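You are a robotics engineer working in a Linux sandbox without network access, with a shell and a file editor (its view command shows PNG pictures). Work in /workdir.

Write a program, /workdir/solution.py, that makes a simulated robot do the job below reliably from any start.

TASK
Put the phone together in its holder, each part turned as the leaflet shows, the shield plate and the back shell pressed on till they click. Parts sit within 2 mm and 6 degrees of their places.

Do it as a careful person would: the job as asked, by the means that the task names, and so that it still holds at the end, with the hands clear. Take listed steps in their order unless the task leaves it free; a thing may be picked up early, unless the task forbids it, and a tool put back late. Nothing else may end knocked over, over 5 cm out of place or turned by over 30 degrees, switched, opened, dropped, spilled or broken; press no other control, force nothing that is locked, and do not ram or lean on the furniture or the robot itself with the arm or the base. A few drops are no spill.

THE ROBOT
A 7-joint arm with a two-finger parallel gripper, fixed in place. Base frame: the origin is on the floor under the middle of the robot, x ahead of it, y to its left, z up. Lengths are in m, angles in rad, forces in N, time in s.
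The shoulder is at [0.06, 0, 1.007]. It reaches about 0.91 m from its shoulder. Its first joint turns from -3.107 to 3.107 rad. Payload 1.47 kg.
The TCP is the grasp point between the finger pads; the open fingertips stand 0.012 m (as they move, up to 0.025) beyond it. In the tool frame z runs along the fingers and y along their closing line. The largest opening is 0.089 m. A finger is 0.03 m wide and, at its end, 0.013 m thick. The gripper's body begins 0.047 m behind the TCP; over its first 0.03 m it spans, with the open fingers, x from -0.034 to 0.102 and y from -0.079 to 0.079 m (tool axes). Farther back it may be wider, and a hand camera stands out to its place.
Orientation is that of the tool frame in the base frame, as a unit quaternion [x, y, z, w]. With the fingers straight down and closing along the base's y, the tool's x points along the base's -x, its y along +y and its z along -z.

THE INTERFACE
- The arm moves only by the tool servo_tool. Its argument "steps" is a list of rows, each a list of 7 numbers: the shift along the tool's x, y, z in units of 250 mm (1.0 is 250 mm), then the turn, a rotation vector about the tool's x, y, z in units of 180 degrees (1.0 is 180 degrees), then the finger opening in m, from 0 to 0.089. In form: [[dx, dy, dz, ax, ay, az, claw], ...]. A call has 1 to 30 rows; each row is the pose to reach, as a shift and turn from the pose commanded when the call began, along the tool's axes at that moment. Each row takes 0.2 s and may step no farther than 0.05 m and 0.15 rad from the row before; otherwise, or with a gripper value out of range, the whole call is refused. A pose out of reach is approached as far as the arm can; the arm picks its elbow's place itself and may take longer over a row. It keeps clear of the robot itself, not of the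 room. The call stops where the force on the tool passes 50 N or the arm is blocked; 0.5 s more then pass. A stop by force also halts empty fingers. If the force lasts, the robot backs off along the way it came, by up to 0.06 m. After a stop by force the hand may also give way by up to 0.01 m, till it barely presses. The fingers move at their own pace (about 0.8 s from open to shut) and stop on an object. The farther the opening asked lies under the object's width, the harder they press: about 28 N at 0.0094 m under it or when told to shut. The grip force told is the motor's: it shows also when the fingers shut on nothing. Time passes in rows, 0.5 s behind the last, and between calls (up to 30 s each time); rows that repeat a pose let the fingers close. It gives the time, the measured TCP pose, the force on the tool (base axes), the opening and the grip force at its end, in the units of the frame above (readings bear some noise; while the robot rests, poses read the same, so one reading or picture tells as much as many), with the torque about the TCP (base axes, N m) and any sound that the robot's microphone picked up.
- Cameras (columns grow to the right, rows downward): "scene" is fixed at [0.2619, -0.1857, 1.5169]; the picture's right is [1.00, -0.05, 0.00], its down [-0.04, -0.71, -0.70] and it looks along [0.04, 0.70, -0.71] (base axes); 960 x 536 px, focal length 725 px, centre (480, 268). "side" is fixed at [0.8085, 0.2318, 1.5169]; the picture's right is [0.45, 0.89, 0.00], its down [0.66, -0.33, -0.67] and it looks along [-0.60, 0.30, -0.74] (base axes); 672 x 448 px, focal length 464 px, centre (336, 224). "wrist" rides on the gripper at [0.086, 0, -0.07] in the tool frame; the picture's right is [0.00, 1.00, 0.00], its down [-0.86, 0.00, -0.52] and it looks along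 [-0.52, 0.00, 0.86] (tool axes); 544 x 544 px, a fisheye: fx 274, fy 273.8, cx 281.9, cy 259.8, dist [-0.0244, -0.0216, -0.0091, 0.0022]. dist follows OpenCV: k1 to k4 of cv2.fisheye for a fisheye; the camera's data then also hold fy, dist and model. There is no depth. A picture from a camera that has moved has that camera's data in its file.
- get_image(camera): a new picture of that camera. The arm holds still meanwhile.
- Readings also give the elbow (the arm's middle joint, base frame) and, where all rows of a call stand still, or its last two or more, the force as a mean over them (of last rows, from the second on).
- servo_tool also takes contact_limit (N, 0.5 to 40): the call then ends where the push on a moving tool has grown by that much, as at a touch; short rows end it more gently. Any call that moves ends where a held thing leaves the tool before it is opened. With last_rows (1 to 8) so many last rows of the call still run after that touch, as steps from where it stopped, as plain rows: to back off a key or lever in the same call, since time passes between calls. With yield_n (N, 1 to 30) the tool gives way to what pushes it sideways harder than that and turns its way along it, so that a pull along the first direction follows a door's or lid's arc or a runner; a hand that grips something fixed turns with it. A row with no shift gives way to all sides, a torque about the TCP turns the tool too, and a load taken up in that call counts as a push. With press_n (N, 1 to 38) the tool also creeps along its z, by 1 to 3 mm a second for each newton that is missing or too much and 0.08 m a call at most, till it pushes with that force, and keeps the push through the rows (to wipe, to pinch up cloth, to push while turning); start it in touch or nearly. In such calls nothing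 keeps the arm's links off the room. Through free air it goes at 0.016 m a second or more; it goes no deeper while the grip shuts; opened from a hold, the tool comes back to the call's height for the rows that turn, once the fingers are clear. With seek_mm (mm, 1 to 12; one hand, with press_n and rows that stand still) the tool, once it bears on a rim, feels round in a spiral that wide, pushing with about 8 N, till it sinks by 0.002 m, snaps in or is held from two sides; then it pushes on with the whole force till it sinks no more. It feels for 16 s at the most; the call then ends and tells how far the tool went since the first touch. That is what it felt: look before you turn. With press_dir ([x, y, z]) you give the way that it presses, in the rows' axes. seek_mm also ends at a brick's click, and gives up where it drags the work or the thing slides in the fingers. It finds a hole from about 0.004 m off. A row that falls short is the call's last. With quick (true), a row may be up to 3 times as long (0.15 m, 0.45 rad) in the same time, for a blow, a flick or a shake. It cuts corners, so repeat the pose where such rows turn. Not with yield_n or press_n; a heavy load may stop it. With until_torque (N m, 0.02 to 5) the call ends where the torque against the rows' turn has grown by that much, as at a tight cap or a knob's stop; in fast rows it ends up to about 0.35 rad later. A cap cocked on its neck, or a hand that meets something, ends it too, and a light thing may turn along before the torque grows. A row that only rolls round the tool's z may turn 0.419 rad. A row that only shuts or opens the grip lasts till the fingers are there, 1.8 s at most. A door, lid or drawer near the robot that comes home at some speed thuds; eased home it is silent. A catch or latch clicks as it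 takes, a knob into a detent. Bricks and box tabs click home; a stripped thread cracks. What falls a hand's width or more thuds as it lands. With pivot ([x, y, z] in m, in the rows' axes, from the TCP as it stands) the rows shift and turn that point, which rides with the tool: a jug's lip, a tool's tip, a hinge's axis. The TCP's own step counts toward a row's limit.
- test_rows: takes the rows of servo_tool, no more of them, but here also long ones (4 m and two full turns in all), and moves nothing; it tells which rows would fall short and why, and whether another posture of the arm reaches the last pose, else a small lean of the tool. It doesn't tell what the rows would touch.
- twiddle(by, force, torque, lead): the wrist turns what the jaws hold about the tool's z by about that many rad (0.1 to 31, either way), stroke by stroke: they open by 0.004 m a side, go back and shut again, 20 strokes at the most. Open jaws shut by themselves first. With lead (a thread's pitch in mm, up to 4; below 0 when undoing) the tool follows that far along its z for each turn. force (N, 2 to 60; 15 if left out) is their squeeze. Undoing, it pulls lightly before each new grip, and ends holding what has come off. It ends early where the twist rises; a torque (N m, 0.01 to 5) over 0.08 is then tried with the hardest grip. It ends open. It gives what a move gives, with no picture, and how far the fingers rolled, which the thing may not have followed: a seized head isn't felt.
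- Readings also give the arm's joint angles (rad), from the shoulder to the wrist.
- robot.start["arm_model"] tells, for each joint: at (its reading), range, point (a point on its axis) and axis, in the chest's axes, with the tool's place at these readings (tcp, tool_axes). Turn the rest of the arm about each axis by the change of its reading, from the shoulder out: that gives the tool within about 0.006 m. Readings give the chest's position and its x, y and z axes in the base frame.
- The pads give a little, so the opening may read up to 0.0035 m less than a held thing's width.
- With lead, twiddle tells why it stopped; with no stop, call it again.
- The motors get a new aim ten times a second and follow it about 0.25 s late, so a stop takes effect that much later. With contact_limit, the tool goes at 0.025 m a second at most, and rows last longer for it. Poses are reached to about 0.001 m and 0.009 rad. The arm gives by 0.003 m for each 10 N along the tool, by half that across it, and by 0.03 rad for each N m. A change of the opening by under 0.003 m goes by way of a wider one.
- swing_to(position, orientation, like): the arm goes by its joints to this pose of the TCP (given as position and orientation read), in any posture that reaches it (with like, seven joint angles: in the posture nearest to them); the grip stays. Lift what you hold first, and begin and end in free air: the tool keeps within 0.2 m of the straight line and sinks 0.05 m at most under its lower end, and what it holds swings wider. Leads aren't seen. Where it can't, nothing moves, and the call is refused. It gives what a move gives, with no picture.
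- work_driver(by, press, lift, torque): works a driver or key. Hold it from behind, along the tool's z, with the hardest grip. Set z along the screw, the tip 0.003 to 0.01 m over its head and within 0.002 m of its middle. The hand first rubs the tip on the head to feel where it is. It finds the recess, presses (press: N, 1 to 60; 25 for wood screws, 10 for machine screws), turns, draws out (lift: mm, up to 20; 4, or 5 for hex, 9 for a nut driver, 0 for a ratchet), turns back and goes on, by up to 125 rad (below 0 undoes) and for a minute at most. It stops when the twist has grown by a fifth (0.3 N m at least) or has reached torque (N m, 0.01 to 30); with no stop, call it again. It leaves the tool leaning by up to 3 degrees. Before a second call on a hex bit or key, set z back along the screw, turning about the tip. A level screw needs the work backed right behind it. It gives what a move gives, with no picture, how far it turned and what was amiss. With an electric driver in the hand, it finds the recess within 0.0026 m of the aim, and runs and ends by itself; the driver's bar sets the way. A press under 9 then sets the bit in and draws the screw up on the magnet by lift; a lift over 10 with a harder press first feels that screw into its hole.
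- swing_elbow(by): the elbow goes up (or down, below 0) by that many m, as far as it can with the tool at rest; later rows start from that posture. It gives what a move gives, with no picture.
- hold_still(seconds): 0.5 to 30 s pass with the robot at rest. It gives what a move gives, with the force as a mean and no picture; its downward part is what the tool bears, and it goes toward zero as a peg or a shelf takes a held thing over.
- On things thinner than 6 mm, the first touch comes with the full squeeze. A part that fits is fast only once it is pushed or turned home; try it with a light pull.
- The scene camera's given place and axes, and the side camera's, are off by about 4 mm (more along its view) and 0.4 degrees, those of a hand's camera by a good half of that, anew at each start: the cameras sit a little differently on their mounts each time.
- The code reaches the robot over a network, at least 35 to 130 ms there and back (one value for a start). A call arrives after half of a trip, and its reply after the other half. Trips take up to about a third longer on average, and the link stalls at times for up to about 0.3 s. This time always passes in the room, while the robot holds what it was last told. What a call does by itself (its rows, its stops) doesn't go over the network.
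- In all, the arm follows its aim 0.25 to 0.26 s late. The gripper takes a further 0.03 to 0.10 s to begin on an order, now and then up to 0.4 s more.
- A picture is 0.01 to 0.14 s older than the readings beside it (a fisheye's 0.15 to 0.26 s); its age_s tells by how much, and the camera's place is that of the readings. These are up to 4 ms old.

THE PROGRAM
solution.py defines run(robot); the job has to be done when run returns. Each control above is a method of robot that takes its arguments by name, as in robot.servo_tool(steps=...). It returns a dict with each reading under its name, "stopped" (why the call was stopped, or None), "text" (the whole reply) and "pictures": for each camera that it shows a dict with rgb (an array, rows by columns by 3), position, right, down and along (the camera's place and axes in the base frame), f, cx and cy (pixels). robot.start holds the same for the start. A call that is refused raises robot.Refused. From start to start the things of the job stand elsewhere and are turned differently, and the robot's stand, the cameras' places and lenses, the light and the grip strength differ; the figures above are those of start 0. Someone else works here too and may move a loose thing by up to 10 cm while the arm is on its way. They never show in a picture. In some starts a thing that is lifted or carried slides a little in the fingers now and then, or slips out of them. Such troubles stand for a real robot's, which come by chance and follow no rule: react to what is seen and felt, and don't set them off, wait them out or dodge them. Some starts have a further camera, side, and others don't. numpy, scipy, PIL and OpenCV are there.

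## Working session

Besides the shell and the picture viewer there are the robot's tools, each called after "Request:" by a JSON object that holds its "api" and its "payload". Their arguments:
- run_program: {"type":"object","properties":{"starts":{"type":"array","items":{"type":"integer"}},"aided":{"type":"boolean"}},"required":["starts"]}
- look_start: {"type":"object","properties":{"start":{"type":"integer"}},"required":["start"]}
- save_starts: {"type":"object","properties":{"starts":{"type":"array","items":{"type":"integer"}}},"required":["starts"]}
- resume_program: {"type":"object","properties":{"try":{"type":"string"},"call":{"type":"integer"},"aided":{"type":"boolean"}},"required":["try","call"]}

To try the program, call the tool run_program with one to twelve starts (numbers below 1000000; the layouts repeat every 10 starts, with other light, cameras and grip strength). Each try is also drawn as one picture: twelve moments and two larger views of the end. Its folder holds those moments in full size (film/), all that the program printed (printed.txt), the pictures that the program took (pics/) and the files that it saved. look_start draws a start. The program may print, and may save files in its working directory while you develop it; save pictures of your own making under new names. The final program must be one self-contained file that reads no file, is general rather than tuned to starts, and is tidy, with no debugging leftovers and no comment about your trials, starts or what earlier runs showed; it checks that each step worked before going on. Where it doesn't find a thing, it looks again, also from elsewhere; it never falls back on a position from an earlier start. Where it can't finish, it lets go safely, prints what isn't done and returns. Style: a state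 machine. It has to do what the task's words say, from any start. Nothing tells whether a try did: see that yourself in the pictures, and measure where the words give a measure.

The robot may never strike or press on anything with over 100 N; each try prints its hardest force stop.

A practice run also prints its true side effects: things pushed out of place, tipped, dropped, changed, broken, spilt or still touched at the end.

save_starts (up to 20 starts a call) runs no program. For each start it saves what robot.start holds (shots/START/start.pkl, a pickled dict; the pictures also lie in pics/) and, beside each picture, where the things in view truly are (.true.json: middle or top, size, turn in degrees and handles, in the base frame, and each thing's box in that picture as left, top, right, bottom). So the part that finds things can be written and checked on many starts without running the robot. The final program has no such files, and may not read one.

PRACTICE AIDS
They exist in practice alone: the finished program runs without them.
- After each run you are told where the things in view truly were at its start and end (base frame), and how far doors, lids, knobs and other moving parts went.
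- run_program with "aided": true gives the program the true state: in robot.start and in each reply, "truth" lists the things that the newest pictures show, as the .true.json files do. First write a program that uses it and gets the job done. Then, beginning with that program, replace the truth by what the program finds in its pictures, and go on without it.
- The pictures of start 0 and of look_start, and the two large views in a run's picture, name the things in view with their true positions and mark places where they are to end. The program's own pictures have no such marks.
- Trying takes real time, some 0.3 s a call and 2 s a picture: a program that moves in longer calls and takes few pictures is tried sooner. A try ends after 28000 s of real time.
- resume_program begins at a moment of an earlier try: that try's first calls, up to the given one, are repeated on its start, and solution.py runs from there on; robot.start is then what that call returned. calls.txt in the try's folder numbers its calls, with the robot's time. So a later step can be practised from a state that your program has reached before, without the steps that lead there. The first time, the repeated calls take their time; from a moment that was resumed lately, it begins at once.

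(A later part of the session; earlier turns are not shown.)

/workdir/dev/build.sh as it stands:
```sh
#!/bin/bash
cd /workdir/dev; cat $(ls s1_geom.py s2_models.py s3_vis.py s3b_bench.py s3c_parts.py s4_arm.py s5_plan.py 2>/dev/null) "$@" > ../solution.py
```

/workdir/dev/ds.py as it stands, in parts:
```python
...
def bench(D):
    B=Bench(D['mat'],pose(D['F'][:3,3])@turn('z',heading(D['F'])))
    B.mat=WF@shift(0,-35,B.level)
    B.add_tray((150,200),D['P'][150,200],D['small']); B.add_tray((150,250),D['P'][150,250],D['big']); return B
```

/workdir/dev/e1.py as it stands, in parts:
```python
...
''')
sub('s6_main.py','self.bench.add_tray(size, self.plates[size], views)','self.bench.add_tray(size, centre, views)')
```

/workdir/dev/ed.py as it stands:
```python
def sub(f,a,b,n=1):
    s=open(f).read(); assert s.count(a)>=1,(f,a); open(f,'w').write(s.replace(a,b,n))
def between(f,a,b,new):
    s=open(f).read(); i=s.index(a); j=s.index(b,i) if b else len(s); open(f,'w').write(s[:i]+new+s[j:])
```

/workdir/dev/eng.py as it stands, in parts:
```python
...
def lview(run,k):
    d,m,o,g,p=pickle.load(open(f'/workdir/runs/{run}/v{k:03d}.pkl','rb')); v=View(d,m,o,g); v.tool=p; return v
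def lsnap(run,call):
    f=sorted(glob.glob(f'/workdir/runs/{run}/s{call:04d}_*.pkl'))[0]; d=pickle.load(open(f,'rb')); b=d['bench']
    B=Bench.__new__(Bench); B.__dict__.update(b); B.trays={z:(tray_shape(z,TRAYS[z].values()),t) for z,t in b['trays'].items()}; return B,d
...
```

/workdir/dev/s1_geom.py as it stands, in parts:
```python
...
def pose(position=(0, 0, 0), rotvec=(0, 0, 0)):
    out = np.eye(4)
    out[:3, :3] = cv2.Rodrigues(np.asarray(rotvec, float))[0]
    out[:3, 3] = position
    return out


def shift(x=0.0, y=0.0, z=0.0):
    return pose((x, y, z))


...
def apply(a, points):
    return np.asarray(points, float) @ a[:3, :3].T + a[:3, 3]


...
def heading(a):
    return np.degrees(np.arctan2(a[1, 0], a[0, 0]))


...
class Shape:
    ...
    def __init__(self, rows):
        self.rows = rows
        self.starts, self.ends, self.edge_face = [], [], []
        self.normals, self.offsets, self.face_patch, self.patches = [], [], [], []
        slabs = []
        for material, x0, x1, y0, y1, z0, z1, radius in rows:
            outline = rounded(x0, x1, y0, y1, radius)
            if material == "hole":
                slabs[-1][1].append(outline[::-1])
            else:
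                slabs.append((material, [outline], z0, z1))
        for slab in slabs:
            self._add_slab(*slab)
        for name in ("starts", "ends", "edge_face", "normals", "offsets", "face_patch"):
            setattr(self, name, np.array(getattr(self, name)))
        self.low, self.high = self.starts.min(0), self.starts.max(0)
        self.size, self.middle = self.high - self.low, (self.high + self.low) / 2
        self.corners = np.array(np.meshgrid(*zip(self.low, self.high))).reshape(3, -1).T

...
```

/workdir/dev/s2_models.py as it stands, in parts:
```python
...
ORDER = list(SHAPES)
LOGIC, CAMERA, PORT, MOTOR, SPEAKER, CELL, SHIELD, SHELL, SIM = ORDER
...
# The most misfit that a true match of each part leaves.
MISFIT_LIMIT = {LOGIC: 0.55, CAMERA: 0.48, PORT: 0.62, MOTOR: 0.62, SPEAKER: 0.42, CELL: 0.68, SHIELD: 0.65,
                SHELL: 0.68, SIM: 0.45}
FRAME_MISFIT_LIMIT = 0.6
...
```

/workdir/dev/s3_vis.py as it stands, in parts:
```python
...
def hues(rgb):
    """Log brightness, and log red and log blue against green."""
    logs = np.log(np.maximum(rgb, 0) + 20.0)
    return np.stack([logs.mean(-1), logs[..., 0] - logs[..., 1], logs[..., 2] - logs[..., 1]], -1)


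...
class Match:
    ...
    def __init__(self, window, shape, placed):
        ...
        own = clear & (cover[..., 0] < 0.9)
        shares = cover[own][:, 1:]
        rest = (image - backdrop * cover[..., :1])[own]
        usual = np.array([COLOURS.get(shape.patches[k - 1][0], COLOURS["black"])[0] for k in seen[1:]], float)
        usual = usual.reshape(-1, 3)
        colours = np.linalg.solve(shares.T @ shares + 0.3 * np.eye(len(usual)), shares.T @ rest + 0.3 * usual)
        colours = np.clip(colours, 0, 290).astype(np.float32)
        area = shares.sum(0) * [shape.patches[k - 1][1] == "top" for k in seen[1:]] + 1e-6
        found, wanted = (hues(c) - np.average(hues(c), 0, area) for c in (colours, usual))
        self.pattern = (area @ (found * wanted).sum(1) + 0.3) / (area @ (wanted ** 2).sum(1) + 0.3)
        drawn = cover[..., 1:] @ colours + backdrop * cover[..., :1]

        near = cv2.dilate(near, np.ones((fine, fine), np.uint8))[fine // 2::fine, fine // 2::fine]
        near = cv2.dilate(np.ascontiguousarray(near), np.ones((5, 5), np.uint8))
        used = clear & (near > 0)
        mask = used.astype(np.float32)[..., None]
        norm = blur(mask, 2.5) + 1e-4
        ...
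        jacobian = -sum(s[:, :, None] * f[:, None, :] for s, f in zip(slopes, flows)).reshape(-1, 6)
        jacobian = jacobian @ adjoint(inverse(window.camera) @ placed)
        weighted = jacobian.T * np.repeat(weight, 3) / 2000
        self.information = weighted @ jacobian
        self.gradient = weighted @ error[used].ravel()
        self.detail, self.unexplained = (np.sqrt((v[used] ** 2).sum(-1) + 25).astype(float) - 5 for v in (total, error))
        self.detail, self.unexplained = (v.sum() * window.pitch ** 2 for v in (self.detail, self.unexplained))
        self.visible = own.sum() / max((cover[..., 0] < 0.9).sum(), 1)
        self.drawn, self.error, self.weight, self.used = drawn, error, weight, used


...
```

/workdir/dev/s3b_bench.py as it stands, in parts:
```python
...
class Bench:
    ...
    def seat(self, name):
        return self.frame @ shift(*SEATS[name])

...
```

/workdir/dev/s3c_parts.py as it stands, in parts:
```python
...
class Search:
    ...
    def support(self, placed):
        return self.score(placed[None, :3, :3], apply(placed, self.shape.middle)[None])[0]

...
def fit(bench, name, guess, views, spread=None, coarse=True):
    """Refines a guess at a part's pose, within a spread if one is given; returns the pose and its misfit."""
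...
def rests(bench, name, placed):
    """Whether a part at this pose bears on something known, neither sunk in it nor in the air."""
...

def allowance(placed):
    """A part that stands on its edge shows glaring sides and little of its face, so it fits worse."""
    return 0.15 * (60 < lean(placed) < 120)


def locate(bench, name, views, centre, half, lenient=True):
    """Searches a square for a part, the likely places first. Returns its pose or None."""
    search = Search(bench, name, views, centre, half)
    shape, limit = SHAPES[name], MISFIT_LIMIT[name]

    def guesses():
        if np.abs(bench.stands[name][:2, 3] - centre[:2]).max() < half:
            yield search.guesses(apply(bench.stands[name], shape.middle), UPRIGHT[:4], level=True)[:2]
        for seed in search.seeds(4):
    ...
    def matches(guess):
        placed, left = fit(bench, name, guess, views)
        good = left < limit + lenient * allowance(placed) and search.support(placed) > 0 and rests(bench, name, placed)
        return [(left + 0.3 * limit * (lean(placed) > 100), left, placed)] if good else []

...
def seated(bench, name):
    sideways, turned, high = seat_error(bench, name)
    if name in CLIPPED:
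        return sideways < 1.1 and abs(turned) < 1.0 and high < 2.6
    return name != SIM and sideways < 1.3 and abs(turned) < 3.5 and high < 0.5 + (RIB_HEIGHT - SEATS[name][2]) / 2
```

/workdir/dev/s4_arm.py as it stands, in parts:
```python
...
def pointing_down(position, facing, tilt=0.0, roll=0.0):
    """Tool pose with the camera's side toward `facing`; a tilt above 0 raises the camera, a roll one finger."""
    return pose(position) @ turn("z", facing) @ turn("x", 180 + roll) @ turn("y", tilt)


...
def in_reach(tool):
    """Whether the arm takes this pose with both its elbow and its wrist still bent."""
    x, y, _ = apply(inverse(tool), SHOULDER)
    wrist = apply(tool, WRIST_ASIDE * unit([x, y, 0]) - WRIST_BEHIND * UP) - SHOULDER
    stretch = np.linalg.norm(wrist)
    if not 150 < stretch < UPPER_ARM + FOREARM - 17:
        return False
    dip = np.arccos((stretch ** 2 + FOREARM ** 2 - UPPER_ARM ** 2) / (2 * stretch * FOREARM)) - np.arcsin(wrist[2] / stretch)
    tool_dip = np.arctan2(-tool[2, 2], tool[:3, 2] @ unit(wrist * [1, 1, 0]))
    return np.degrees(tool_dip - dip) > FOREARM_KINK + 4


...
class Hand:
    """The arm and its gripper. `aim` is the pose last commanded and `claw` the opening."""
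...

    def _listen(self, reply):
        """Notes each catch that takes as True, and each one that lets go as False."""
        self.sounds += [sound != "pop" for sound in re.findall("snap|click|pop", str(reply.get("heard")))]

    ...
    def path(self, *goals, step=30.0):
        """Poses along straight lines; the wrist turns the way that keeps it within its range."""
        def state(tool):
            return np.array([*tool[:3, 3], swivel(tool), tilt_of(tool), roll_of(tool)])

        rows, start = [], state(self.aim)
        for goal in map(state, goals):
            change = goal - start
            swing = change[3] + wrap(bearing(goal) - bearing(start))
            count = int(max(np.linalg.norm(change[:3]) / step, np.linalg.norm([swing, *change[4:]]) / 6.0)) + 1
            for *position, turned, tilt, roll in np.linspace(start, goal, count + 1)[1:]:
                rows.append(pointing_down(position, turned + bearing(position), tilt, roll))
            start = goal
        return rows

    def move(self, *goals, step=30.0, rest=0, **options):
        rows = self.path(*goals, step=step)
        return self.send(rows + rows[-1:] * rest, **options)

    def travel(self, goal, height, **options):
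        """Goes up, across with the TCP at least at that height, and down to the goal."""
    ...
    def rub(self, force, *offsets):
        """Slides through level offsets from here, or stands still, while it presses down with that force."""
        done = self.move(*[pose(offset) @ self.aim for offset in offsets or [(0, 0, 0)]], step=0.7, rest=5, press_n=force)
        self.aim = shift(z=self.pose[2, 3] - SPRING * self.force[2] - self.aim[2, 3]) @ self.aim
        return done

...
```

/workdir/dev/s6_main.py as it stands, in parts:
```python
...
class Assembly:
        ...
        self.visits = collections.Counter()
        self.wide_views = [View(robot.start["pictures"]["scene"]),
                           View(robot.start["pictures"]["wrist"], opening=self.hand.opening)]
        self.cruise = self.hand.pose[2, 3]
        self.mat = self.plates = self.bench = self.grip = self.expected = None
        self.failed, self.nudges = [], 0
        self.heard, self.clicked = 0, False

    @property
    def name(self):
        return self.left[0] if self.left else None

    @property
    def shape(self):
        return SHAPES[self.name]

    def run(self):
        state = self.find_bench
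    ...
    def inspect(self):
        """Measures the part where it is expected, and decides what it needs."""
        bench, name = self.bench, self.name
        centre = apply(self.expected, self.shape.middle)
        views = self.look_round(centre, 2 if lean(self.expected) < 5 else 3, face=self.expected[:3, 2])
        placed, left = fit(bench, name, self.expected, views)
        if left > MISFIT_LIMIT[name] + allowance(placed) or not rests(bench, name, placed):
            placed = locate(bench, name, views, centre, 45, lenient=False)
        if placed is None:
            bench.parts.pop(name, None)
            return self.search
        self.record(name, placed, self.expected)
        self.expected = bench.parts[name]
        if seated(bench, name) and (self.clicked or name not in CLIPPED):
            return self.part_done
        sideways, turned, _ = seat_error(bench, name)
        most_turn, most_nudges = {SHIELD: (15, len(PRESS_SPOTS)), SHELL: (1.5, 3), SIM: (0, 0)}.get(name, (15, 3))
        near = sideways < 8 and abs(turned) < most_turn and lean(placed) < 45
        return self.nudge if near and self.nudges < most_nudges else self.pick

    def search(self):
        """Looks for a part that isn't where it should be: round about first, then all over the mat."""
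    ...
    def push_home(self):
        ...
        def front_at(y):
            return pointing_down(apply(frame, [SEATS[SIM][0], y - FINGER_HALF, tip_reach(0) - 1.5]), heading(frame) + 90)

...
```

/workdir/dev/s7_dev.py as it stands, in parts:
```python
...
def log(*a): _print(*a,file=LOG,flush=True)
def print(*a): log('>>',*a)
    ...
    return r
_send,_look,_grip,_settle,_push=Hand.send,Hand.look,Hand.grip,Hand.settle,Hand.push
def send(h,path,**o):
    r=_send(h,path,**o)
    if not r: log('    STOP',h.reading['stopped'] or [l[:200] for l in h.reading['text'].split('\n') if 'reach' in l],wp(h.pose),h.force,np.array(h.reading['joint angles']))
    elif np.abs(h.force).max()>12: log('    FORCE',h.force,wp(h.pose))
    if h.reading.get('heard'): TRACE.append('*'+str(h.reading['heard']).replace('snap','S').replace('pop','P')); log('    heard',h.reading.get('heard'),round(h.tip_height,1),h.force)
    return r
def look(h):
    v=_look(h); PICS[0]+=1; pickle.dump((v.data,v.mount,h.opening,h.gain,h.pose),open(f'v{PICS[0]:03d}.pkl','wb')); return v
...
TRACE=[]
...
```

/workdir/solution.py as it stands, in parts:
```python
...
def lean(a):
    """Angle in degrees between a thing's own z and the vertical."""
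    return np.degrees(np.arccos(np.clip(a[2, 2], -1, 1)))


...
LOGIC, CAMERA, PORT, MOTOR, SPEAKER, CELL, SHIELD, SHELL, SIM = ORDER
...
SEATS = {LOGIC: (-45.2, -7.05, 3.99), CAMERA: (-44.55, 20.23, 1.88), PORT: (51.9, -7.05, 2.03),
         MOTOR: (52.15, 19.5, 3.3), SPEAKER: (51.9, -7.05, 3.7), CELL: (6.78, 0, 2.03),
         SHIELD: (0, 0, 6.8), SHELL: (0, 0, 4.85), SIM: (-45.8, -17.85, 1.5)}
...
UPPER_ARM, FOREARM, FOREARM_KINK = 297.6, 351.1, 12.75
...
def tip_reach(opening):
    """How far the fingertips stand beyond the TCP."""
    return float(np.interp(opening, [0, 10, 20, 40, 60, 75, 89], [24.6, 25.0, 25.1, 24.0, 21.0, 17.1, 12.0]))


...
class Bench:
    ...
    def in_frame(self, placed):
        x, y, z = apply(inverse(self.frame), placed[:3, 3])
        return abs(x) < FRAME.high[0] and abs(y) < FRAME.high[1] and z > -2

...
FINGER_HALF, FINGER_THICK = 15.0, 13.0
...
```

```bash
cd /workdir/dev; export OMP_NUM_THREADS=1; cat > t_q2.py <<'EOF'
import re,glob,collections,numpy as np,sys
R=collections.defaultdict(list)
for f in sorted(glob.glob('/workdir/runs/04[2-9]_start*/log.txt')+glob.glob('/workdir/runs/05*_start*/log.txt')):
    L=open(f).read().split('\n'); last=None; plan=None
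    for i,l in enumerate(L):
        if l.startswith('    plan f'): plan=l.split()
        m=re.match(r'(\w+) (.*) call',l)
        if m and m.group(1)=='inspect' and last=='lay_in' and plan:
            s=[x for x in L[i+1:i+4] if 'SEAT' in x]
            ok=bool(s) and 'True' in s[0]
            fa=abs(int(plan[1][1:])); R[m.group(2),'x' if 45<fa<135 else 'y',plan[4][:4],round(float(plan[5][1:]))].append(ok)
        if m: last=m.group(1)
for k,v in sorted(R.items()): print(k,sum(v),len(v))
EOF
python t_q2.py
```

```text
('back shell', 'y', 'a-0', 5) 1 1
('back shell', 'y', 'a-10', 5) 1 1
('back shell', 'y', 'a-10', 6) 1 1
('back shell', 'y', 'a0', 4) 1 1
('back shell', 'y', 'a0', 5) 1 1
('back shell', 'y', 'a0', 12) 27 31
('back shell', 'y', 'a10', 5) 1 1
('back shell', 'y', 'a4', 5) 0 1
('camera block', 'x', 'a0', 9) 1 3
('camera block', 'x', 'a0', 13) 2 2
('camera block', 'y', 'a-6', 9) 1 1
('camera block', 'y', 'a0', 9) 8 9
('camera block', 'y', 'a0', 13) 22 25
('camera block', 'y', 'a10', 13) 0 1
('camera block', 'y', 'a4', 6) 1 1
('camera block', 'y', 'a8', 13) 0 1
('coin motor', 'x', 'a0', 6) 9 10
('coin motor', 'x', 'a0', 10) 0 1
('coin motor', 'x', 'a0', 11) 16 19
('coin motor', 'y', 'a-12', 4) 0 1
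('coin motor', 'y', 'a0', 6) 2 3
('coin motor', 'y', 'a0', 11) 6 8
('logic board', 'x', 'a-2', 10) 1 1
('logic board', 'x', 'a-4', 10) 0 1
('logic board', 'x', 'a0', 10) 30 34
('logic board', 'y', 'a0', 9) 3 3
('logic board', 'y', 'a6', 9) 1 1
('loudspeaker', 'x', 'a0', 3) 1 1
('loudspeaker', 'x', 'a0', 10) 31 32
('loudspeaker', 'y', 'a0', 10) 6 6
('port board', 'x', 'a0', 9) 31 36
('port board', 'y', 'a0', 8) 3 3
('pouch cell', 'x', 'a0', 12) 13 14
('pouch cell', 'x', 'a2', 12) 13 13
('pouch cell', 'x', 'a4', 12) 2 2
('pouch cell', 'y', 'a-2', 12) 1 1
('pouch cell', 'y', 'a-4', 12) 1 1
('pouch cell', 'y', 'a0', 12) 2 2
('shield plate', 'y', 'a0', 9) 8 32
```

```bash
cd /workdir/dev; export OMP_NUM_THREADS=1; cat > t_q3.py <<'EOF'
from eng import *
import re
# misfit of a part fitted at its empty seat, in the views that showed the part before it seated
for s in (170,172,173,175,177,179):
    run=f'049_start{s}'; L=open(f'/workdir/runs/{run}/log.txt').read()
    out=[]
    for a,b in zip(ORDER[:7],ORDER[1:8]):
        call,pic=map(int,re.search(rf'part_done {a} call (\d+) pic (\d+)',L).groups()); B,d=lsnap(run,call); B.parts.pop(b,None)
        views=[lview(run,pic-2),lview(run,pic-1)]
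        p,q=fit(B,b,B.seat(b),views); B.parts[b]=p
        out.append(f'{b[:3]} {q:.2f}{"*" if seated(B,b) else ""}')
    print(s,*out)
EOF
python t_q3.py
```

```text
170 cam 0.74* por 1.01 coi 1.40 lou 1.32 pou 1.24 shi 1.59 bac 2.23*
172 cam 0.99* por 0.88 coi 1.67 lou 1.45* pou 1.44 shi 1.55 bac 2.17*
173 cam 0.82* por 0.98 coi 1.69 lou 1.23 pou 1.40 shi 1.46 bac 2.03*
175 cam 0.75* por 0.83 coi 1.64 lou 1.44* pou 1.44 shi 1.57 bac 1.22
177 cam 0.92 por 1.13 coi 1.55 lou 1.49* pou 1.38 shi 1.58 bac 1.28
179 cam 0.76* por 1.04 coi 1.65 lou 1.53* pou 1.52 shi 1.45 bac 1.27*
```

```bash
cd /workdir/dev; export OMP_NUM_THREADS=1; cat > e3.py <<'EOF'
from ed import *
f='s3c_parts.py'
between(f,'def allowance(','def locate(','''def misfit_limit(bench, name, placed, lenient=True):
    """A part fits worse among the frame's ribs, and on its edge, where it shows glaring sides and little face."""
    return MISFIT_LIMIT[name] + lenient * max(0.15 * (60 < lean(placed) < 120), 0.1 * bench.in_frame(placed))


''')
sub(f,'good = left < limit + lenient * allowance(placed) and search.support(placed) > 0 and rests(bench, name, placed)',
'''good = (left < misfit_limit(bench, name, placed, lenient) and search.support(placed) > 0
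                and rests(bench, name, placed))''')
sub('s6_main.py','left > MISFIT_LIMIT[name] + allowance(placed)','left > misfit_limit(bench, name, placed)')
sub('s2_models.py','CELL: 0.68, SHIELD: 0.65,\n                SHELL: 0.68','CELL: 0.7, SHIELD: 0.7,\n                SHELL: 0.72')
f='s3_vis.py'
sub(f,'found, wanted = (hues(c) - np.average(hues(c), 0, area) for c in (colours, usual))','found, wanted = (hues(c) - (area / area.sum()) @ hues(c) for c in (colours, usual))')
sub(f,'        self.drawn, self.error, self.weight, self.used = drawn, error, weight, used\n','')
EOF
python e3.py; ./build.sh s6_main.py; awk 'length>120{print FILENAME": "FNR": "length}' s[1-6]*.py; python -m pyflakes ../solution.py 2>&1 | head; python - <<'EOF'
import ast,re,collections
src=open('/workdir/solution.py').read(); t=ast.parse(src)
names=collections.Counter(re.findall(r'[A-Za-z_]\w*',src))
for n in ast.walk(t):
    if isinstance(n,(ast.FunctionDef,ast.ClassDef)) and names[n.name]<2: print('def',n.name)
    if isinstance(n,ast.Name) and isinstance(n.ctx,ast.Store) and names[n.id]<2: print('var',n.id)
    if isinstance(n,ast.Attribute) and isinstance(n.ctx,ast.Store) and len(re.findall(r'\.'+n.attr+r'\b',src))<2: print('attr',n.attr)
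for fn in ast.walk(t):
    if isinstance(fn,ast.FunctionDef):
        st={n.id for n in ast.walk(fn) if isinstance(n,ast.Name) and isinstance(n.ctx,ast.Store)}|{a.arg for a in fn.args.args}
        ld={n.id for n in ast.walk(fn) if isinstance(n,ast.Name) and isinstance(n.ctx,ast.Load)}
        u=st-ld-{'_','self'}
        if u: print(fn.name,u)
EOF
wc -l ../solution.py
```

```text
s4_arm.py: 32: 125
s4_arm.py: 153: 122
s6_main.py: 389: 121
python3.13: No module named pyflakes
def tip_height
attr rows
1762 ../solution.py
```

```bash
cd /workdir/dev; export OMP_NUM_THREADS=1; cat > e4.py <<'EOF'
from ed import *
f='s4_arm.py'
between(f,'    dip = np.arccos','    tool_dip','''    bend = np.arccos((stretch ** 2 + FOREARM ** 2 - UPPER_ARM ** 2) / (2 * stretch * FOREARM))
    dip = bend - np.arcsin(wrist[2] / stretch)
''')
between(f,'        done = self.move(*[pose(offset)','        self.aim = shift(z=self.pose','''        goals = [pose(offset) @ self.aim for offset in offsets or [(0, 0, 0)]]
        done = self.move(*goals, step=0.7, rest=5, press_n=force)
''')
between(f,'    @property\n    def tip_height','    def _listen','')
sub('s7_dev.py','_send,_look,','Hand.tip_height=property(lambda h:h.pose[2,3]-tip_reach(h.opening))\n_send,_look,')
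sub('s1_geom.py','        self.rows = rows\n','')
sub('s6_main.py','''            return pointing_down(apply(frame, [SEATS[SIM][0], y - FINGER_HALF, tip_reach(0) - 1.5]), heading(frame) + 90)''','''            position = apply(frame, [SEATS[SIM][0], y - FINGER_HALF, tip_reach(0) - 1.5])
            return pointing_down(position, heading(frame) + 90)''')
# log every chunk's sound
sub('s7_dev.py',"""    if h.reading.get('heard'): TRACE.append('*'+str(h.reading['heard']).replace('snap','S').replace('pop','P')); log('    heard',h.reading.get('heard'),round(h.tip_height,1),h.force)
    return r
""","""    return r
_listen=Hand._listen
def listen(h,reply):
    _listen(h,reply)
    if reply.get('heard'): TRACE.append('*'+str(reply['heard']).replace('snap','S').replace('pop','P')); log('    heard',reply.get('heard'),round(h.tip_height,1),h.force)
Hand._listen=listen
""")
EOF
python e4.py; grep -n "\.rows" *.py | head -3; ./build.sh s6_main.py s7_dev.py; python -c "
import importlib.util,os
os.chdir('/tmp')
s=importlib.util.spec_from_file_location('s','/workdir/solution.py');m=importlib.util.module_from_spec(s);import sys;sys.modules['s']=m;s.loader.exec_module(m);print('ok')"; python t_q3.py | head -2
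```

```text
e4.py:11:sub('s1_geom.py','        self.rows = rows\n','')
ok
170 cam 0.74* por 1.01 coi 1.40 lou 1.32 pou 1.24 shi 1.59 bac 2.23*
172 cam 0.99* por 0.88 coi 1.67 lou 1.45* pou 1.44 shi 1.55 bac 2.17*
```

Request:
{"api": "run_program", "payload": {"starts": [180,181,182,183,184,185,186,187,188,189,192,196]}}

```text
start 180: the program ran to its end; ended at 1287 s after 751 calls; force stops 1, the hardest at 53 N; side effects: none; picture: runs/050_start180/film.png
truly, at the start (base frame, m): logic board middle [0.143, 0.658, 0.753], turned -49.0 degrees; camera block middle [0.187, 0.601, 0.751], turned -46.0 degrees; port board middle [0.086, 0.616, 0.755], turned -34.0 degrees; coin motor middle [0.094, 0.557, 0.747], turned -21.0 degrees; small loudspeaker middle [0.144, 0.578, 0.752], turned -66.0 degrees; pouch cell middle [0.341, 0.236, 0.756], turned -45.0 degrees; sim carrier middle [0.075, 0.518, 0.746], turned -43.0 degrees; shield plate middle [0.41, 0.303, 0.755], turned -44.0 degrees; back shell middle [0.471, 0.366, 0.756], turned -45.0 degrees; empty phone frame middle [0.283, 0.467, 0.772], turned -45.0 degrees
truly, at the end (base frame, m): logic board middle [0.246, 0.494, 0.774], turned -45.0 degrees; camera block middle [0.265, 0.513, 0.774], turned -44.0 degrees; port board middle [0.314, 0.425, 0.772], turned -45.0 degrees; small loudspeaker middle [0.314, 0.425, 0.774], turned -45.0 degrees; pouch cell middle [0.287, 0.463, 0.773], turned -45.0 degrees; sim carrier middle [0.237, 0.487, 0.771], turned -45.0 degrees; shield plate middle [0.283, 0.467, 0.776], turned -45.0 degrees; back shell middle [0.283, 0.467, 0.776], turned -45.0 degrees; empty phone frame middle [0.283, 0.467, 0.772], turned -45.0 degrees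; leaflet middle [0.418, 0.727, 0.873], turned -59.0 degrees
<find_bench><calibrate><survey>|log:ipsipli|cam:i<search><search>ipsipsipli|por:ipli|coi:ipsipli|lou:ipsipli|pou:ipli|shi:iplin*Si|bac:ipl<lost>i<search>ipsiplin*Si|sim:ipsip<insert><push_home>|Non:<finish> OK [] cpu 215

start 181: the program ran to its end; ended at 882 s after 552 calls; force stops 0; side effects: none; picture: runs/050_start181/film.png
truly, at the start (base frame, m): logic board middle [0.132, 0.666, 0.755], turned -43.0 degrees; camera block middle [0.123, 0.597, 0.748], turned -43.0 degrees; port board middle [0.082, 0.62, 0.755], turned -45.0 degrees; small loudspeaker middle [0.143, 0.56, 0.755], turned -45.0 degrees; pouch cell middle [0.337, 0.235, 0.756], turned -44.0 degrees; sim carrier middle [0.106, 0.509, 0.751], turned -37.0 degrees; shield plate middle [0.411, 0.298, 0.755], turned -56.0 degrees; back shell middle [0.471, 0.366, 0.756], turned -45.0 degrees; empty phone frame middle [0.283, 0.467, 0.772], turned -45.0 degrees
truly, at the end (base frame, m): logic board middle [0.246, 0.494, 0.774], turned -46.0 degrees; camera block middle [0.266, 0.513, 0.774], turned -46.0 degrees; port board middle [0.315, 0.425, 0.772], turned -45.0 degrees; small loudspeaker middle [0.315, 0.425, 0.774], turned -45.0 degrees; pouch cell middle [0.287, 0.462, 0.773], turned -45.0 degrees; sim carrier middle [0.238, 0.487, 0.771], turned -45.0 degrees; shield plate middle [0.283, 0.467, 0.776], turned -45.0 degrees; back shell middle [0.283, 0.467, 0.776], turned -45.0 degrees; empty phone frame middle [0.283, 0.467, 0.772], turned -45.0 degrees; leaflet middle [0.457, 0.656, 0.873], turned -47.0 degrees
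<find_bench><calibrate><survey>|log:ipli|cam:ipsipli|por:ipli|coi:ipsipli|lou:ipli|pou:ipli|shi:iplin*Si|bac:iplin*Si|sim:ipsip<insert><push_home>|Non:<finish> OK [] cpu 87

start 182: the program ran to its end; ended at 1008 s after 665 calls; force stops 0; side effects: none; picture: runs/050_start182/film.png
truly, at the start (base frame, m): logic board middle [0.134, 0.672, 0.755], turned -45.0 degrees; camera block middle [0.131, 0.603, 0.748], turned -73.0 degrees; port board middle [0.083, 0.62, 0.755], turned -45.0 degrees; coin motor middle [0.094, 0.578, 0.747], turned -44.0 degrees; small loudspeaker middle [0.143, 0.56, 0.755], turned -45.0 degrees; pouch cell middle [0.346, 0.234, 0.756], turned -48.0 degrees; sim carrier middle [0.057, 0.545, 0.746], turned -47.0 degrees; shield plate middle [0.403, 0.306, 0.755], turned -53.0 degrees; back shell middle [0.473, 0.358, 0.756], turned -45.0 degrees; empty phone frame middle [0.283, 0.467, 0.772], turned -45.0 degrees; leaflet middle [0.396, 0.707, 0.873], turned -47.0 degrees
truly, at the end (base frame, m): logic board middle [0.246, 0.494, 0.774], turned -45.0 degrees; camera block middle [0.266, 0.512, 0.774], turned -44.0 degrees; port board middle [0.315, 0.425, 0.772], turned -46.0 degrees; small loudspeaker middle [0.315, 0.425, 0.774], turned -45.0 degrees; pouch cell middle [0.288, 0.461, 0.773], turned -45.0 degrees; sim carrier middle [0.238, 0.487, 0.771], turned -45.0 degrees; shield plate middle [0.283, 0.467, 0.776], turned -45.0 degrees; back shell middle [0.283, 0.467, 0.776], turned -45.0 degrees; empty phone frame middle [0.283, 0.467, 0.772], turned -45.0 degrees; leaflet middle [0.396, 0.707, 0.873], turned -47.0 degrees
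<find_bench><calibrate><survey>|log:ipli|cam:ipsipli|por:ipli|coi:ipsiplip<back_off>ip<shove>i|lou:ipli|pou:ipli|shi:iplin*Si|bac:iplin*Si|sim:ipsip<insert><push_home>|Non:<finish> OK [] cpu 93

start 183: the program ran to its end; ended at 966 s after 631 calls; force stops 0; side effects: none; picture: runs/050_start183/film.png
truly, at the start (base frame, m): logic board middle [0.142, 0.649, 0.752], turned -64.0 degrees; camera block middle [0.185, 0.601, 0.748], turned -49.0 degrees; port board middle [0.082, 0.62, 0.755], turned -45.0 degrees; coin motor middle [0.057, 0.576, 0.747], turned -46.0 degrees; small loudspeaker middle [0.123, 0.558, 0.751], turned -7.0 degrees; pouch cell middle [0.343, 0.23, 0.756], turned -50.0 degrees; sim carrier middle [0.095, 0.512, 0.755], turned -45.0 degrees; shield plate middle [0.405, 0.299, 0.755], turned -45.0 degrees; back shell middle [0.471, 0.366, 0.756], turned -45.0 degrees; empty phone frame middle [0.283, 0.467, 0.772], turned -45.0 degrees
truly, at the end (base frame, m): logic board middle [0.246, 0.494, 0.774], turned -45.0 degrees; camera block middle [0.265, 0.513, 0.774], turned -44.0 degrees; port board middle [0.315, 0.425, 0.772], turned -45.0 degrees; small loudspeaker middle [0.315, 0.425, 0.774], turned -45.0 degrees; pouch cell middle [0.288, 0.462, 0.773], turned -45.0 degrees; sim carrier middle [0.238, 0.487, 0.771], turned -45.0 degrees; shield plate middle [0.283, 0.467, 0.776], turned -45.0 degrees; back shell middle [0.283, 0.467, 0.776], turned -45.0 degrees; empty phone frame middle [0.283, 0.467, 0.772], turned -45.0 degrees; leaflet middle [0.396, 0.731, 0.873], turned -54.0 degrees
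<find_bench><calibrate><survey>|log:ipsipli|cam:i<search>ipsipli|por:ipli|coi:ipsipli|lou:ipsipli|pou:ipli|shi:iplin*Si|bac:iplin*Si|sim:ip<insert><push_home>|Non:<finish> OK [] cpu 134

start 184: the program ran to its end; ended at 1134 s after 710 calls; force stops 0; side effects: none; picture: runs/050_start184/film.png
truly, at the start (base frame, m): logic board middle [0.134, 0.672, 0.755], turned -45.0 degrees; camera block middle [0.166, 0.636, 0.748], turned -56.0 degrees; port board middle [0.082, 0.62, 0.755], turned -45.0 degrees; coin motor middle [0.188, 0.607, 0.75], turned -41.0 degrees; small loudspeaker middle [0.142, 0.58, 0.751], turned -47.0 degrees; pouch cell middle [0.342, 0.229, 0.756], turned -51.0 degrees; sim carrier middle [0.081, 0.566, 0.746], turned -49.0 degrees; shield plate middle [0.405, 0.313, 0.755], turned -47.0 degrees; back shell middle [0.471, 0.366, 0.756], turned -45.0 degrees; empty phone frame middle [0.283, 0.467, 0.772], turned -45.0 degrees; swollen battery middle [0.739, 0.06, 0.745], turned -37.0 degrees
truly, at the end (base frame, m): logic board middle [0.246, 0.494, 0.774], turned -45.0 degrees; camera block middle [0.266, 0.512, 0.774], turned -45.0 degrees; port board middle [0.315, 0.425, 0.772], turned -45.0 degrees; small loudspeaker middle [0.315, 0.425, 0.774], turned -45.0 degrees; pouch cell middle [0.288, 0.462, 0.773], turned -46.0 degrees; sim carrier middle [0.238, 0.487, 0.771], turned -45.0 degrees; shield plate middle [0.283, 0.467, 0.776], turned -45.0 degrees; back shell middle [0.283, 0.467, 0.776], turned -45.0 degrees; empty phone frame middle [0.283, 0.467, 0.772], turned -45.0 degrees; leaflet middle [0.435, 0.668, 0.873], turned -43.0 degrees
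<find_bench><calibrate><survey>|log:iplini|cam:ipi<search><search>ipsiplini|por:iplini|coi:ipsipsipli|lou:ipsipli|pou:ipli|shi:iplin*Si|bac:iplin*Si|sim:ipsip<insert><push_home>|Non:<finish> OK [] cpu 145

start 185: the program ran to its end; ended at 1016 s after 638 calls; force stops 0; side effects: none; picture: runs/050_start185/film.png
truly, at the start (base frame, m): logic board middle [0.144, 0.661, 0.754], turned -44.0 degrees; camera block middle [0.175, 0.59, 0.748], turned -39.0 degrees; port board middle [0.081, 0.618, 0.755], turned -40.0 degrees; coin motor middle [0.077, 0.559, 0.747], turned -68.0 degrees; small loudspeaker middle [0.133, 0.57, 0.751], turned -45.0 degrees; pouch cell middle [0.341, 0.236, 0.756], turned -45.0 degrees; sim carrier middle [0.095, 0.512, 0.755], turned -45.0 degrees; shield plate middle [0.402, 0.294, 0.755], turned -42.0 degrees; back shell middle [0.469, 0.37, 0.756], turned -46.0 degrees; empty phone frame middle [0.283, 0.467, 0.772], turned -45.0 degrees; swollen battery middle [0.739, 0.06, 0.745], turned -37.0 degrees; yellow scrap tray middle [0.806, 0.156, 0.757], turned -45.0 degrees
truly, at the end (base frame, m): logic board middle [0.246, 0.494, 0.774], turned -45.0 degrees; camera block middle [0.266, 0.512, 0.774], turned -45.0 degrees; port board middle [0.314, 0.425, 0.772], turned -45.0 degrees; small loudspeaker middle [0.315, 0.425, 0.774], turned -45.0 degrees; pouch cell middle [0.288, 0.462, 0.773], turned -45.0 degrees; sim carrier middle [0.238, 0.487, 0.771], turned -45.0 degrees; shield plate middle [0.283, 0.467, 0.776], turned -45.0 degrees; back shell middle [0.283, 0.467, 0.776], turned -45.0 degrees; empty phone frame middle [0.283, 0.467, 0.772], turned -45.0 degrees; leaflet middle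 [0.487, 0.664, 0.873], turned -37.0 degrees
<find_bench><calibrate><survey>|log:ipsipli|cam:ipsipli|por:ipli|coi:ipsiplip<back_off>ip<shove>i|lou:ipsipli|pou:ipli|shi:iplin*Si|bac:iplin*Si|sim:ip<insert><push_home>|Non:<finish> OK [] cpu 115

start 186: the program ran to its end; ended at 933 s after 602 calls; force stops 0; side effects: none; picture: runs/050_start186/film.png
truly, at the start (base frame, m): logic board middle [0.134, 0.672, 0.755], turned -45.0 degrees; camera block middle [0.125, 0.603, 0.748], turned -36.0 degrees; port board middle [0.082, 0.62, 0.755], turned -45.0 degrees; coin motor middle [0.035, 0.573, 0.756], turned -45.0 degrees; small loudspeaker middle [0.179, 0.622, 0.751], turned -41.0 degrees; pouch cell middle [0.34, 0.242, 0.756], turned -42.0 degrees; sim carrier middle [0.08, 0.564, 0.746], turned -52.0 degrees; shield plate middle [0.416, 0.297, 0.755], turned -43.0 degrees; back shell middle [0.471, 0.366, 0.756], turned -45.0 degrees; empty phone frame middle [0.283, 0.467, 0.772], turned -45.0 degrees
truly, at the end (base frame, m): logic board middle [0.246, 0.494, 0.774], turned -45.0 degrees; camera block middle [0.266, 0.512, 0.774], turned -45.0 degrees; port board middle [0.315, 0.425, 0.772], turned -46.0 degrees; small loudspeaker middle [0.315, 0.425, 0.774], turned -45.0 degrees; pouch cell middle [0.288, 0.462, 0.773], turned -45.0 degrees; sim carrier middle [0.238, 0.487, 0.771], turned -45.0 degrees; shield plate middle [0.283, 0.467, 0.776], turned -45.0 degrees; back shell middle [0.283, 0.467, 0.776], turned -45.0 degrees; empty phone frame middle [0.283, 0.467, 0.772], turned -45.0 degrees; leaflet middle [0.449, 0.667, 0.873], turned -46.0 degrees
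<find_bench><calibrate><survey>|log:iplini|cam:ipsiplini|por:ipli|coi:iplini|lou:ipsipli|pou:ipli|shi:iplin*Si|bac:iplin*Si|sim:ipsip<insert><push_home>|Non:<finish> OK [] cpu 93

start 187: the program ran to its end; ended at 899 s after 601 calls; force stops 0; side effects: none; picture: runs/050_start187/film.png
truly, at the start (base frame, m): logic board middle [0.125, 0.664, 0.755], turned -39.0 degrees; camera block middle [0.161, 0.627, 0.748], turned -42.0 degrees; port board middle [0.082, 0.62, 0.755], turned -45.0 degrees; small loudspeaker middle [0.144, 0.56, 0.755], turned -41.0 degrees; pouch cell middle [0.341, 0.236, 0.756], turned -45.0 degrees; sim carrier middle [0.078, 0.553, 0.746], turned -63.0 degrees; shield plate middle [0.401, 0.299, 0.755], turned -38.0 degrees; back shell middle [0.471, 0.366, 0.756], turned -45.0 degrees; empty phone frame middle [0.283, 0.467, 0.772], turned -45.0 degrees
truly, at the end (base frame, m): logic board middle [0.246, 0.494, 0.774], turned -45.0 degrees; camera block middle [0.265, 0.513, 0.774], turned -45.0 degrees; port board middle [0.314, 0.425, 0.772], turned -45.0 degrees; small loudspeaker middle [0.314, 0.426, 0.774], turned -45.0 degrees; pouch cell middle [0.288, 0.462, 0.773], turned -45.0 degrees; sim carrier middle [0.238, 0.487, 0.771], turned -45.0 degrees; shield plate middle [0.283, 0.467, 0.776], turned -45.0 degrees; back shell middle [0.283, 0.467, 0.776], turned -45.0 degrees; empty phone frame middle [0.283, 0.467, 0.772], turned -45.0 degrees; leaflet middle [0.417, 0.695, 0.873], turned -52.0 degrees
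<find_bench><calibrate><survey>|log:ipli|cam:ipsipli|por:iplini|coi:ipsipli|lou:ipli|pou:ipli|shi:iplin*Si|bac:iplin*Si|sim:ipsip<insert><push_home>|Non:<finish> OK [] cpu 81

start 188: the program ran to its end; ended at 883 s after 573 calls; force stops 0; side effects: none; picture: runs/050_start188/film.png
truly, at the start (base frame, m): logic board middle [0.125, 0.668, 0.755], turned -50.0 degrees; camera block middle [0.148, 0.621, 0.748], turned -67.0 degrees; port board middle [0.084, 0.619, 0.755], turned -45.0 degrees; small loudspeaker middle [0.145, 0.554, 0.755], turned -50.0 degrees; pouch cell middle [0.346, 0.233, 0.756], turned -50.0 degrees; sim carrier middle [0.085, 0.529, 0.746], turned -27.0 degrees; shield plate middle [0.414, 0.304, 0.755], turned -46.0 degrees; back shell middle [0.464, 0.372, 0.756], turned -43.0 degrees
truly, at the end (base frame, m): logic board middle [0.246, 0.494, 0.774], turned -45.0 degrees; port board middle [0.315, 0.425, 0.772], turned -45.0 degrees; small loudspeaker middle [0.315, 0.425, 0.774], turned -45.0 degrees; pouch cell middle [0.288, 0.462, 0.773], turned -45.0 degrees; sim carrier middle [0.238, 0.487, 0.771], turned -45.0 degrees; shield plate middle [0.283, 0.467, 0.776], turned -45.0 degrees; back shell middle [0.283, 0.467, 0.776], turned -45.0 degrees; empty phone frame middle [0.283, 0.467, 0.772], turned -45.0 degrees; leaflet middle [0.486, 0.68, 0.873], turned -41.0 degrees
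<find_bench><calibrate><survey>|log:ipli|cam:ipsipli|por:ipli|coi:ipsipli|lou:ipli|pou:ipli|shi:iplin*Si|bac:iplin*Si|sim:ip<shove>ipsip<insert><push_home>|Non:<finish> OK [] cpu 77

start 189: the program ran to its end; ended at 938 s after 615 calls; force stops 0; side effects: none; picture: runs/050_start189/film.png
truly, at the start (base frame, m): logic board middle [0.145, 0.645, 0.751], turned -44.0 degrees; camera block middle [0.207, 0.617, 0.748], turned -47.0 degrees; port board middle [0.078, 0.616, 0.755], turned -46.0 degrees; coin motor middle [0.109, 0.584, 0.747], turned -41.0 degrees; small loudspeaker middle [0.143, 0.561, 0.755], turned -34.0 degrees; pouch cell middle [0.347, 0.235, 0.756], turned -41.0 degrees; sim carrier middle [0.073, 0.554, 0.746], turned -24.0 degrees; shield plate middle [0.407, 0.306, 0.755], turned -47.0 degrees; back shell middle [0.472, 0.366, 0.756], turned -45.0 degrees
truly, at the end (base frame, m): logic board middle [0.247, 0.494, 0.774], turned -45.0 degrees; camera block middle [0.266, 0.513, 0.774], turned -45.0 degrees; port board middle [0.315, 0.425, 0.772], turned -45.0 degrees; small loudspeaker middle [0.315, 0.425, 0.774], turned -45.0 degrees; pouch cell middle [0.288, 0.462, 0.773], turned -45.0 degrees; sim carrier middle [0.238, 0.487, 0.771], turned -45.0 degrees; shield plate middle [0.283, 0.467, 0.776], turned -45.0 degrees; back shell middle [0.283, 0.467, 0.776], turned -45.0 degrees; empty phone frame middle [0.283, 0.467, 0.772], turned -45.0 degrees; leaflet middle [0.425, 0.673, 0.873], turned -49.0 degrees
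<find_bench><calibrate><survey>|log:ipsiplinini|cam:ipsipli|por:ipli|coi:ipsipli|lou:ipli|pou:ipli|shi:iplin*Si|bac:iplin*Si|sim:ipsip<insert><push_home>|Non:<finish> OK [] cpu 94

start 192: the program ran to its end; ended at 834 s after 549 calls; force stops 0; side effects: none; picture: runs/050_start192/film.png
truly, at the start (base frame, m): logic board middle [0.134, 0.672, 0.755], turned -45.0 degrees; camera block middle [0.131, 0.603, 0.748], turned -73.0 degrees; port board middle [0.082, 0.62, 0.755], turned -45.0 degrees; coin motor middle [0.094, 0.578, 0.747], turned -44.0 degrees; small loudspeaker middle [0.143, 0.56, 0.755], turned -45.0 degrees; pouch cell middle [0.346, 0.234, 0.756], turned -48.0 degrees; sim carrier middle [0.057, 0.545, 0.746], turned -47.0 degrees; shield plate middle [0.403, 0.307, 0.755], turned -53.0 degrees; back shell middle [0.473, 0.359, 0.756], turned -45.0 degrees; empty phone frame middle [0.283, 0.467, 0.772], turned -45.0 degrees
truly, at the end (base frame, m): logic board middle [0.246, 0.494, 0.774], turned -46.0 degrees; camera block middle [0.266, 0.513, 0.774], turned -45.0 degrees; port board middle [0.314, 0.425, 0.772], turned -45.0 degrees; small loudspeaker middle [0.315, 0.426, 0.774], turned -45.0 degrees; pouch cell middle [0.288, 0.462, 0.773], turned -45.0 degrees; sim carrier middle [0.237, 0.487, 0.771], turned -45.0 degrees; shield plate middle [0.283, 0.467, 0.776], turned -45.0 degrees; back shell middle [0.283, 0.467, 0.776], turned -45.0 degrees; empty phone frame middle [0.283, 0.467, 0.772], turned -45.0 degrees; leaflet middle [0.396, 0.708, 0.873], turned -47.0 degrees
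<find_bench><calibrate><survey>|log:ipli|cam:ipsipli|por:ipli|coi:ipsipli|lou:ipli|pou:ipli|shi:iplin*Si|bac:iplin*Si|sim:ipsip<insert><push_home>|Non:<finish> OK [] cpu 86

start 196: the program ran to its end; ended at 814 s after 523 calls; force stops 0; side effects: none; picture: runs/050_start196/film.png
truly, at the start (base frame, m): logic board middle [0.134, 0.672, 0.755], turned -45.0 degrees; camera block middle [0.125, 0.603, 0.748], turned -36.0 degrees; port board middle [0.082, 0.62, 0.755], turned -45.0 degrees; coin motor middle [0.035, 0.573, 0.756], turned -45.0 degrees; small loudspeaker middle [0.179, 0.622, 0.751], turned -41.0 degrees; pouch cell middle [0.34, 0.242, 0.756], turned -42.0 degrees; sim carrier middle [0.08, 0.564, 0.746], turned -52.0 degrees; shield plate middle [0.416, 0.297, 0.755], turned -43.0 degrees; back shell middle [0.471, 0.366, 0.756], turned -45.0 degrees; empty phone frame middle [0.283, 0.467, 0.772], turned -45.0 degrees
truly, at the end (base frame, m): logic board middle [0.246, 0.494, 0.774], turned -45.0 degrees; camera block middle [0.265, 0.513, 0.774], turned -45.0 degrees; port board middle [0.315, 0.425, 0.772], turned -45.0 degrees; small loudspeaker middle [0.315, 0.425, 0.774], turned -46.0 degrees; pouch cell middle [0.288, 0.462, 0.773], turned -45.0 degrees; sim carrier middle [0.237, 0.487, 0.771], turned -45.0 degrees; shield plate middle [0.283, 0.467, 0.776], turned -45.0 degrees; back shell middle [0.283, 0.467, 0.776], turned -45.0 degrees; empty phone frame middle [0.283, 0.467, 0.772], turned -45.0 degrees; leaflet middle [0.449, 0.667, 0.873], turned -46.0 degrees
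<find_bench><calibrate><survey>|log:ipli|cam:ipsipli|por:ipli|coi:ipli|lou:ipsipli|pou:ipli|shi:iplin*Si|bac:iplin*Si|sim:ipsip<insert><push_home>|Non:<finish> OK [] cpu 93
```

```bash
cd /workdir/runs; awk '/^next_part back/,/^set_down back/' 050_start180/log.txt | cut -c1-330; for s in 182 185; do echo; awk '/^lay_in coin/,/^next_part loud/' 050_start$s/log.txt | cut -c1-170; done
```

```text
next_part back shell call 533 pic 97 t912
inspect back shell call 533 pic 97 t912
    fit 2 (205.1,61.4,53.4|-0/1) q0.49 [ 0.08 -0.12  0.14  0.94  0.18  0.06]
pick back shell call 539 pic 99 t925
    plan f180 t0 r-0 a0 d11.7 o7 > (-0.2,-0.5,73.1|0/0)
    fit 1 (205.1,61.6,53.3|-1/0) q0.92 [-0.09  0.17 -0.   -0.05 -0.03 -0.48]
    settle True [-0.34  0.11 -0.1   0.21 -0.09  0.08] [-0.2 -0.1  0.7] 6s
    grip 52.0 -> 60.0 27.6N tip 745.6 [0.1 0.6 0. ]
    fit 1 (205.2,61.8,53.4|-0/1) q0.67 [ 0.03  0.35  0.09 -0.37  0.01 -0.  ]
lay_in back shell call 555 pic 101 t945
    STOP stopped in row 8: the force on the tool passed its limit at 53 N (the readings are from after the stop); the commanded pose is now the measured one (78.3,19.9,98.5|179/176) [ 2.4 -3.3  0.2] [ 0.6   0.43  0.4   2.04 -0.34  0.74 -1.11]
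lost back shell call 557 pic 101 t949
>> The back shell slipped out of the fingers.
inspect back shell call 558 pic 101 t950
    fit 2 (76.1,15.3,45.4|-5/9) q1.04 [-2.49 -5.18 -0.36 -8.44 -1.36 -3.64]
    locate back shell None
search back shell call 565 pic 103 t962
    locate back shell (79.2,19.2,68.5|-7/20)
inspect back shell call 576 pic 107 t1010
    fit 3 (79.2,19.3,68.9|-7/20) q0.58 [-0.14  0.04  0.39 -0.26  0.17  0.17]
pick back shell call 586 pic 110 t1048
    plan f176 t30 r9 a-0 d8.4 o7 > (204.7,61.7,53.3|0/0)
    fit 1 (78.8,19.3,69.0|-7/20) q0.61 [-0.4  -0.05 -0.05  0.2   0.04 -0.17]
    settle True [ 0.54  0.55  0.13  0.43  0.36 -0.25] [-0.1  0.2 -0.2] 2s
    grip 52.0 -> 60.3 27.8N tip 765.2 [2.5 0.3 2.8]
set_down back shell call 596 pic 111 t1070

lay_in coin motor call 277 pic 48 t444
    fit 1 (52.3,18.6,82.0|0/0) q0.15 [ 0.02  0.01 -0.46 -0.17 -0.07  0.  ]
    settle True [-0.05 -0.19  0.27 -0.12 -0.05  0.2 ] [1.8 0.2 0.3] 12s
    grip 15.5 -> 15.2 0.1N tip 778.3 [ 0.5  0.4 -0.3]
inspect coin motor call 297 pic 49 t465
    fit 2 (54.1,18.6,75.0|-5/21) q0.82 [  1.88  -0.72   3.42   1.26 -20.78  -4.81]
    locate coin motor (53.0,18.6,78.1|86/159)
    SEAT coin motor False [1.55 0.   8.24] [  0.74  -0.74   6.53 120.62 111.99  23.44]
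pick coin motor call 303 pic 51 t476
    plan f3 t0 r-0 a-10 d2.1 o7 > (9.2,70.9,41.7|15/0)
    fit 1 (53.4,18.5,77.8|86/159) q0.61 [-0.08  0.3   0.45  0.37 -0.18  0.1 ]
    settle False [-0.47  0.01 -0.78 -0.05  0.51 -0.01] [-1.6  0.2  5.4] 6s
    push True (64.4,19.6,101.5|3/180) 776.9 [-3.7 -3.2  7.9]
    grip 4.9 -> 2.7 0.9N tip 776.7 [-1.1 -0.3  4.9]
back_off coin motor call 319 pic 52 t507
    grip 8.7 -> 8.6 0.0N tip 777.0 [-0.7  0.1 -0.8]
inspect coin motor call 321 pic 52 t510
    fit 3 (52.5,19.2,77.0|101/164) q0.58 [  0.49  -0.86   0.83  37.03   1.62 -14.75]
    SEAT coin motor False [0.26 0.   6.77] [   0.27   -0.17    5.47 -106.06 -129.13   14.39]
pick coin motor call 329 pic 55 t526
    plan None
shove coin motor call 329 pic 55 t526
    rub 2.5 True (51.3,16.8,101.2|90/180) 776.6 [-0.1 -0.5  2.3]
    rub 2.5 True (54.5,2.8,99.9|90/180) 775.3 [-0.8  3.2  2.5]
inspect coin motor call 337 pic 55 t549
    fit 3 (58.0,4.0,80.1|80/150) q0.81 [  0.17   0.53  -3.35  12.27 -11.33  27.1 ]
    locate coin motor (52.5,18.4,71.1|84/4)
    SEAT coin motor True [ 0.83  0.   -0.09] [ 0.21 -0.93 -0.45 -4.73  0.19 84.01]
part_done coin motor call 347 pic 58 t571
>> The coin motor is in its place.
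next_part loudspeaker call 347 pic 58 t571

lay_in coin motor call 279 pic 52 t472
    fit 1 (53.2,19.4,82.4|0/0) q0.19 [ 0.03  0.   -0.13 -0.03  0.21 -0.  ]
    settle True [ 0.14  0.12 -0.38 -0.06 -0.14 -0.2 ] [ 0.6 -0.5  0.5] 3s
    grip 15.5 -> 15.1 0.1N tip 778.0 [1.2 0.4 0.1]
inspect coin motor call 289 pic 53 t485
    fit 2 (53.7,19.0,75.0|18/19) q0.78 [  1.76  -0.27   3.36  -5.45 -18.47  16.73]
    locate coin motor (52.6,19.0,77.7|97/157)
    SEAT coin motor False [1.44 0.   7.95] [  0.7   -0.26   6.06 103.57 120.4   15.36]
pick coin motor call 295 pic 55 t496
    plan f-12 t0 r-0 a-10 d1.7 o7 > (7.4,69.9,41.8|15/0)
    fit 1 (52.7,19.0,77.7|97/157) q0.57 [ 0.09  0.04  0.04  0.04  0.   -0.05]
    settle False [-0.12  0.36 -0.88 -0.21 -0.15  0.08] [ 0.6 -0.9  3. ] 6s
    push True (62.9,16.3,101.9|-12/180) 776.8 [ 0.3 -2.2  4.8]
    grip 4.9 -> 0.2 0.0N tip 776.5 [-0.5  0.5  4.2]
back_off coin motor call 311 pic 56 t519
    grip 6.2 -> 0.2 0.1N tip 776.5 [-0.6  0.4  3.5]
inspect coin motor call 313 pic 56 t522
    fit 3 (52.1,18.8,77.2|69/167) q0.57 [-0.02 -0.7   0.28 36.77  1.85 28.95]
    SEAT coin motor False [0.45 0.   6.66] [   0.18   -0.42    5.55 -141.7   -95.94   15.7 ]
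pick coin motor call 321 pic 59 t538
    plan None
shove coin motor call 321 pic 59 t538
    rub 2.5 True (52.5,18.6,101.0|90/180) 776.4 [ 0.8 -0.2  3.3]
    rub 2.5 True (55.6,3.5,100.5|90/180) 775.9 [0.  2.9 2.2]
inspect coin motor call 329 pic 59 t561
    fit 3 (57.1,3.8,80.5|73/157) q0.82 [ 0.55 -0.1  -3.42 10.24  0.14 -4.49]
    locate coin motor (52.4,18.6,71.9|-164/3)
    SEAT coin motor True [0.64 0.   0.55] [   0.44   -0.58    0.29    1.01   -4.29 -164.16]
part_done coin motor call 338 pic 62 t582
>> The coin motor is in its place.
next_part loudspeaker call 338 pic 62 t582
```

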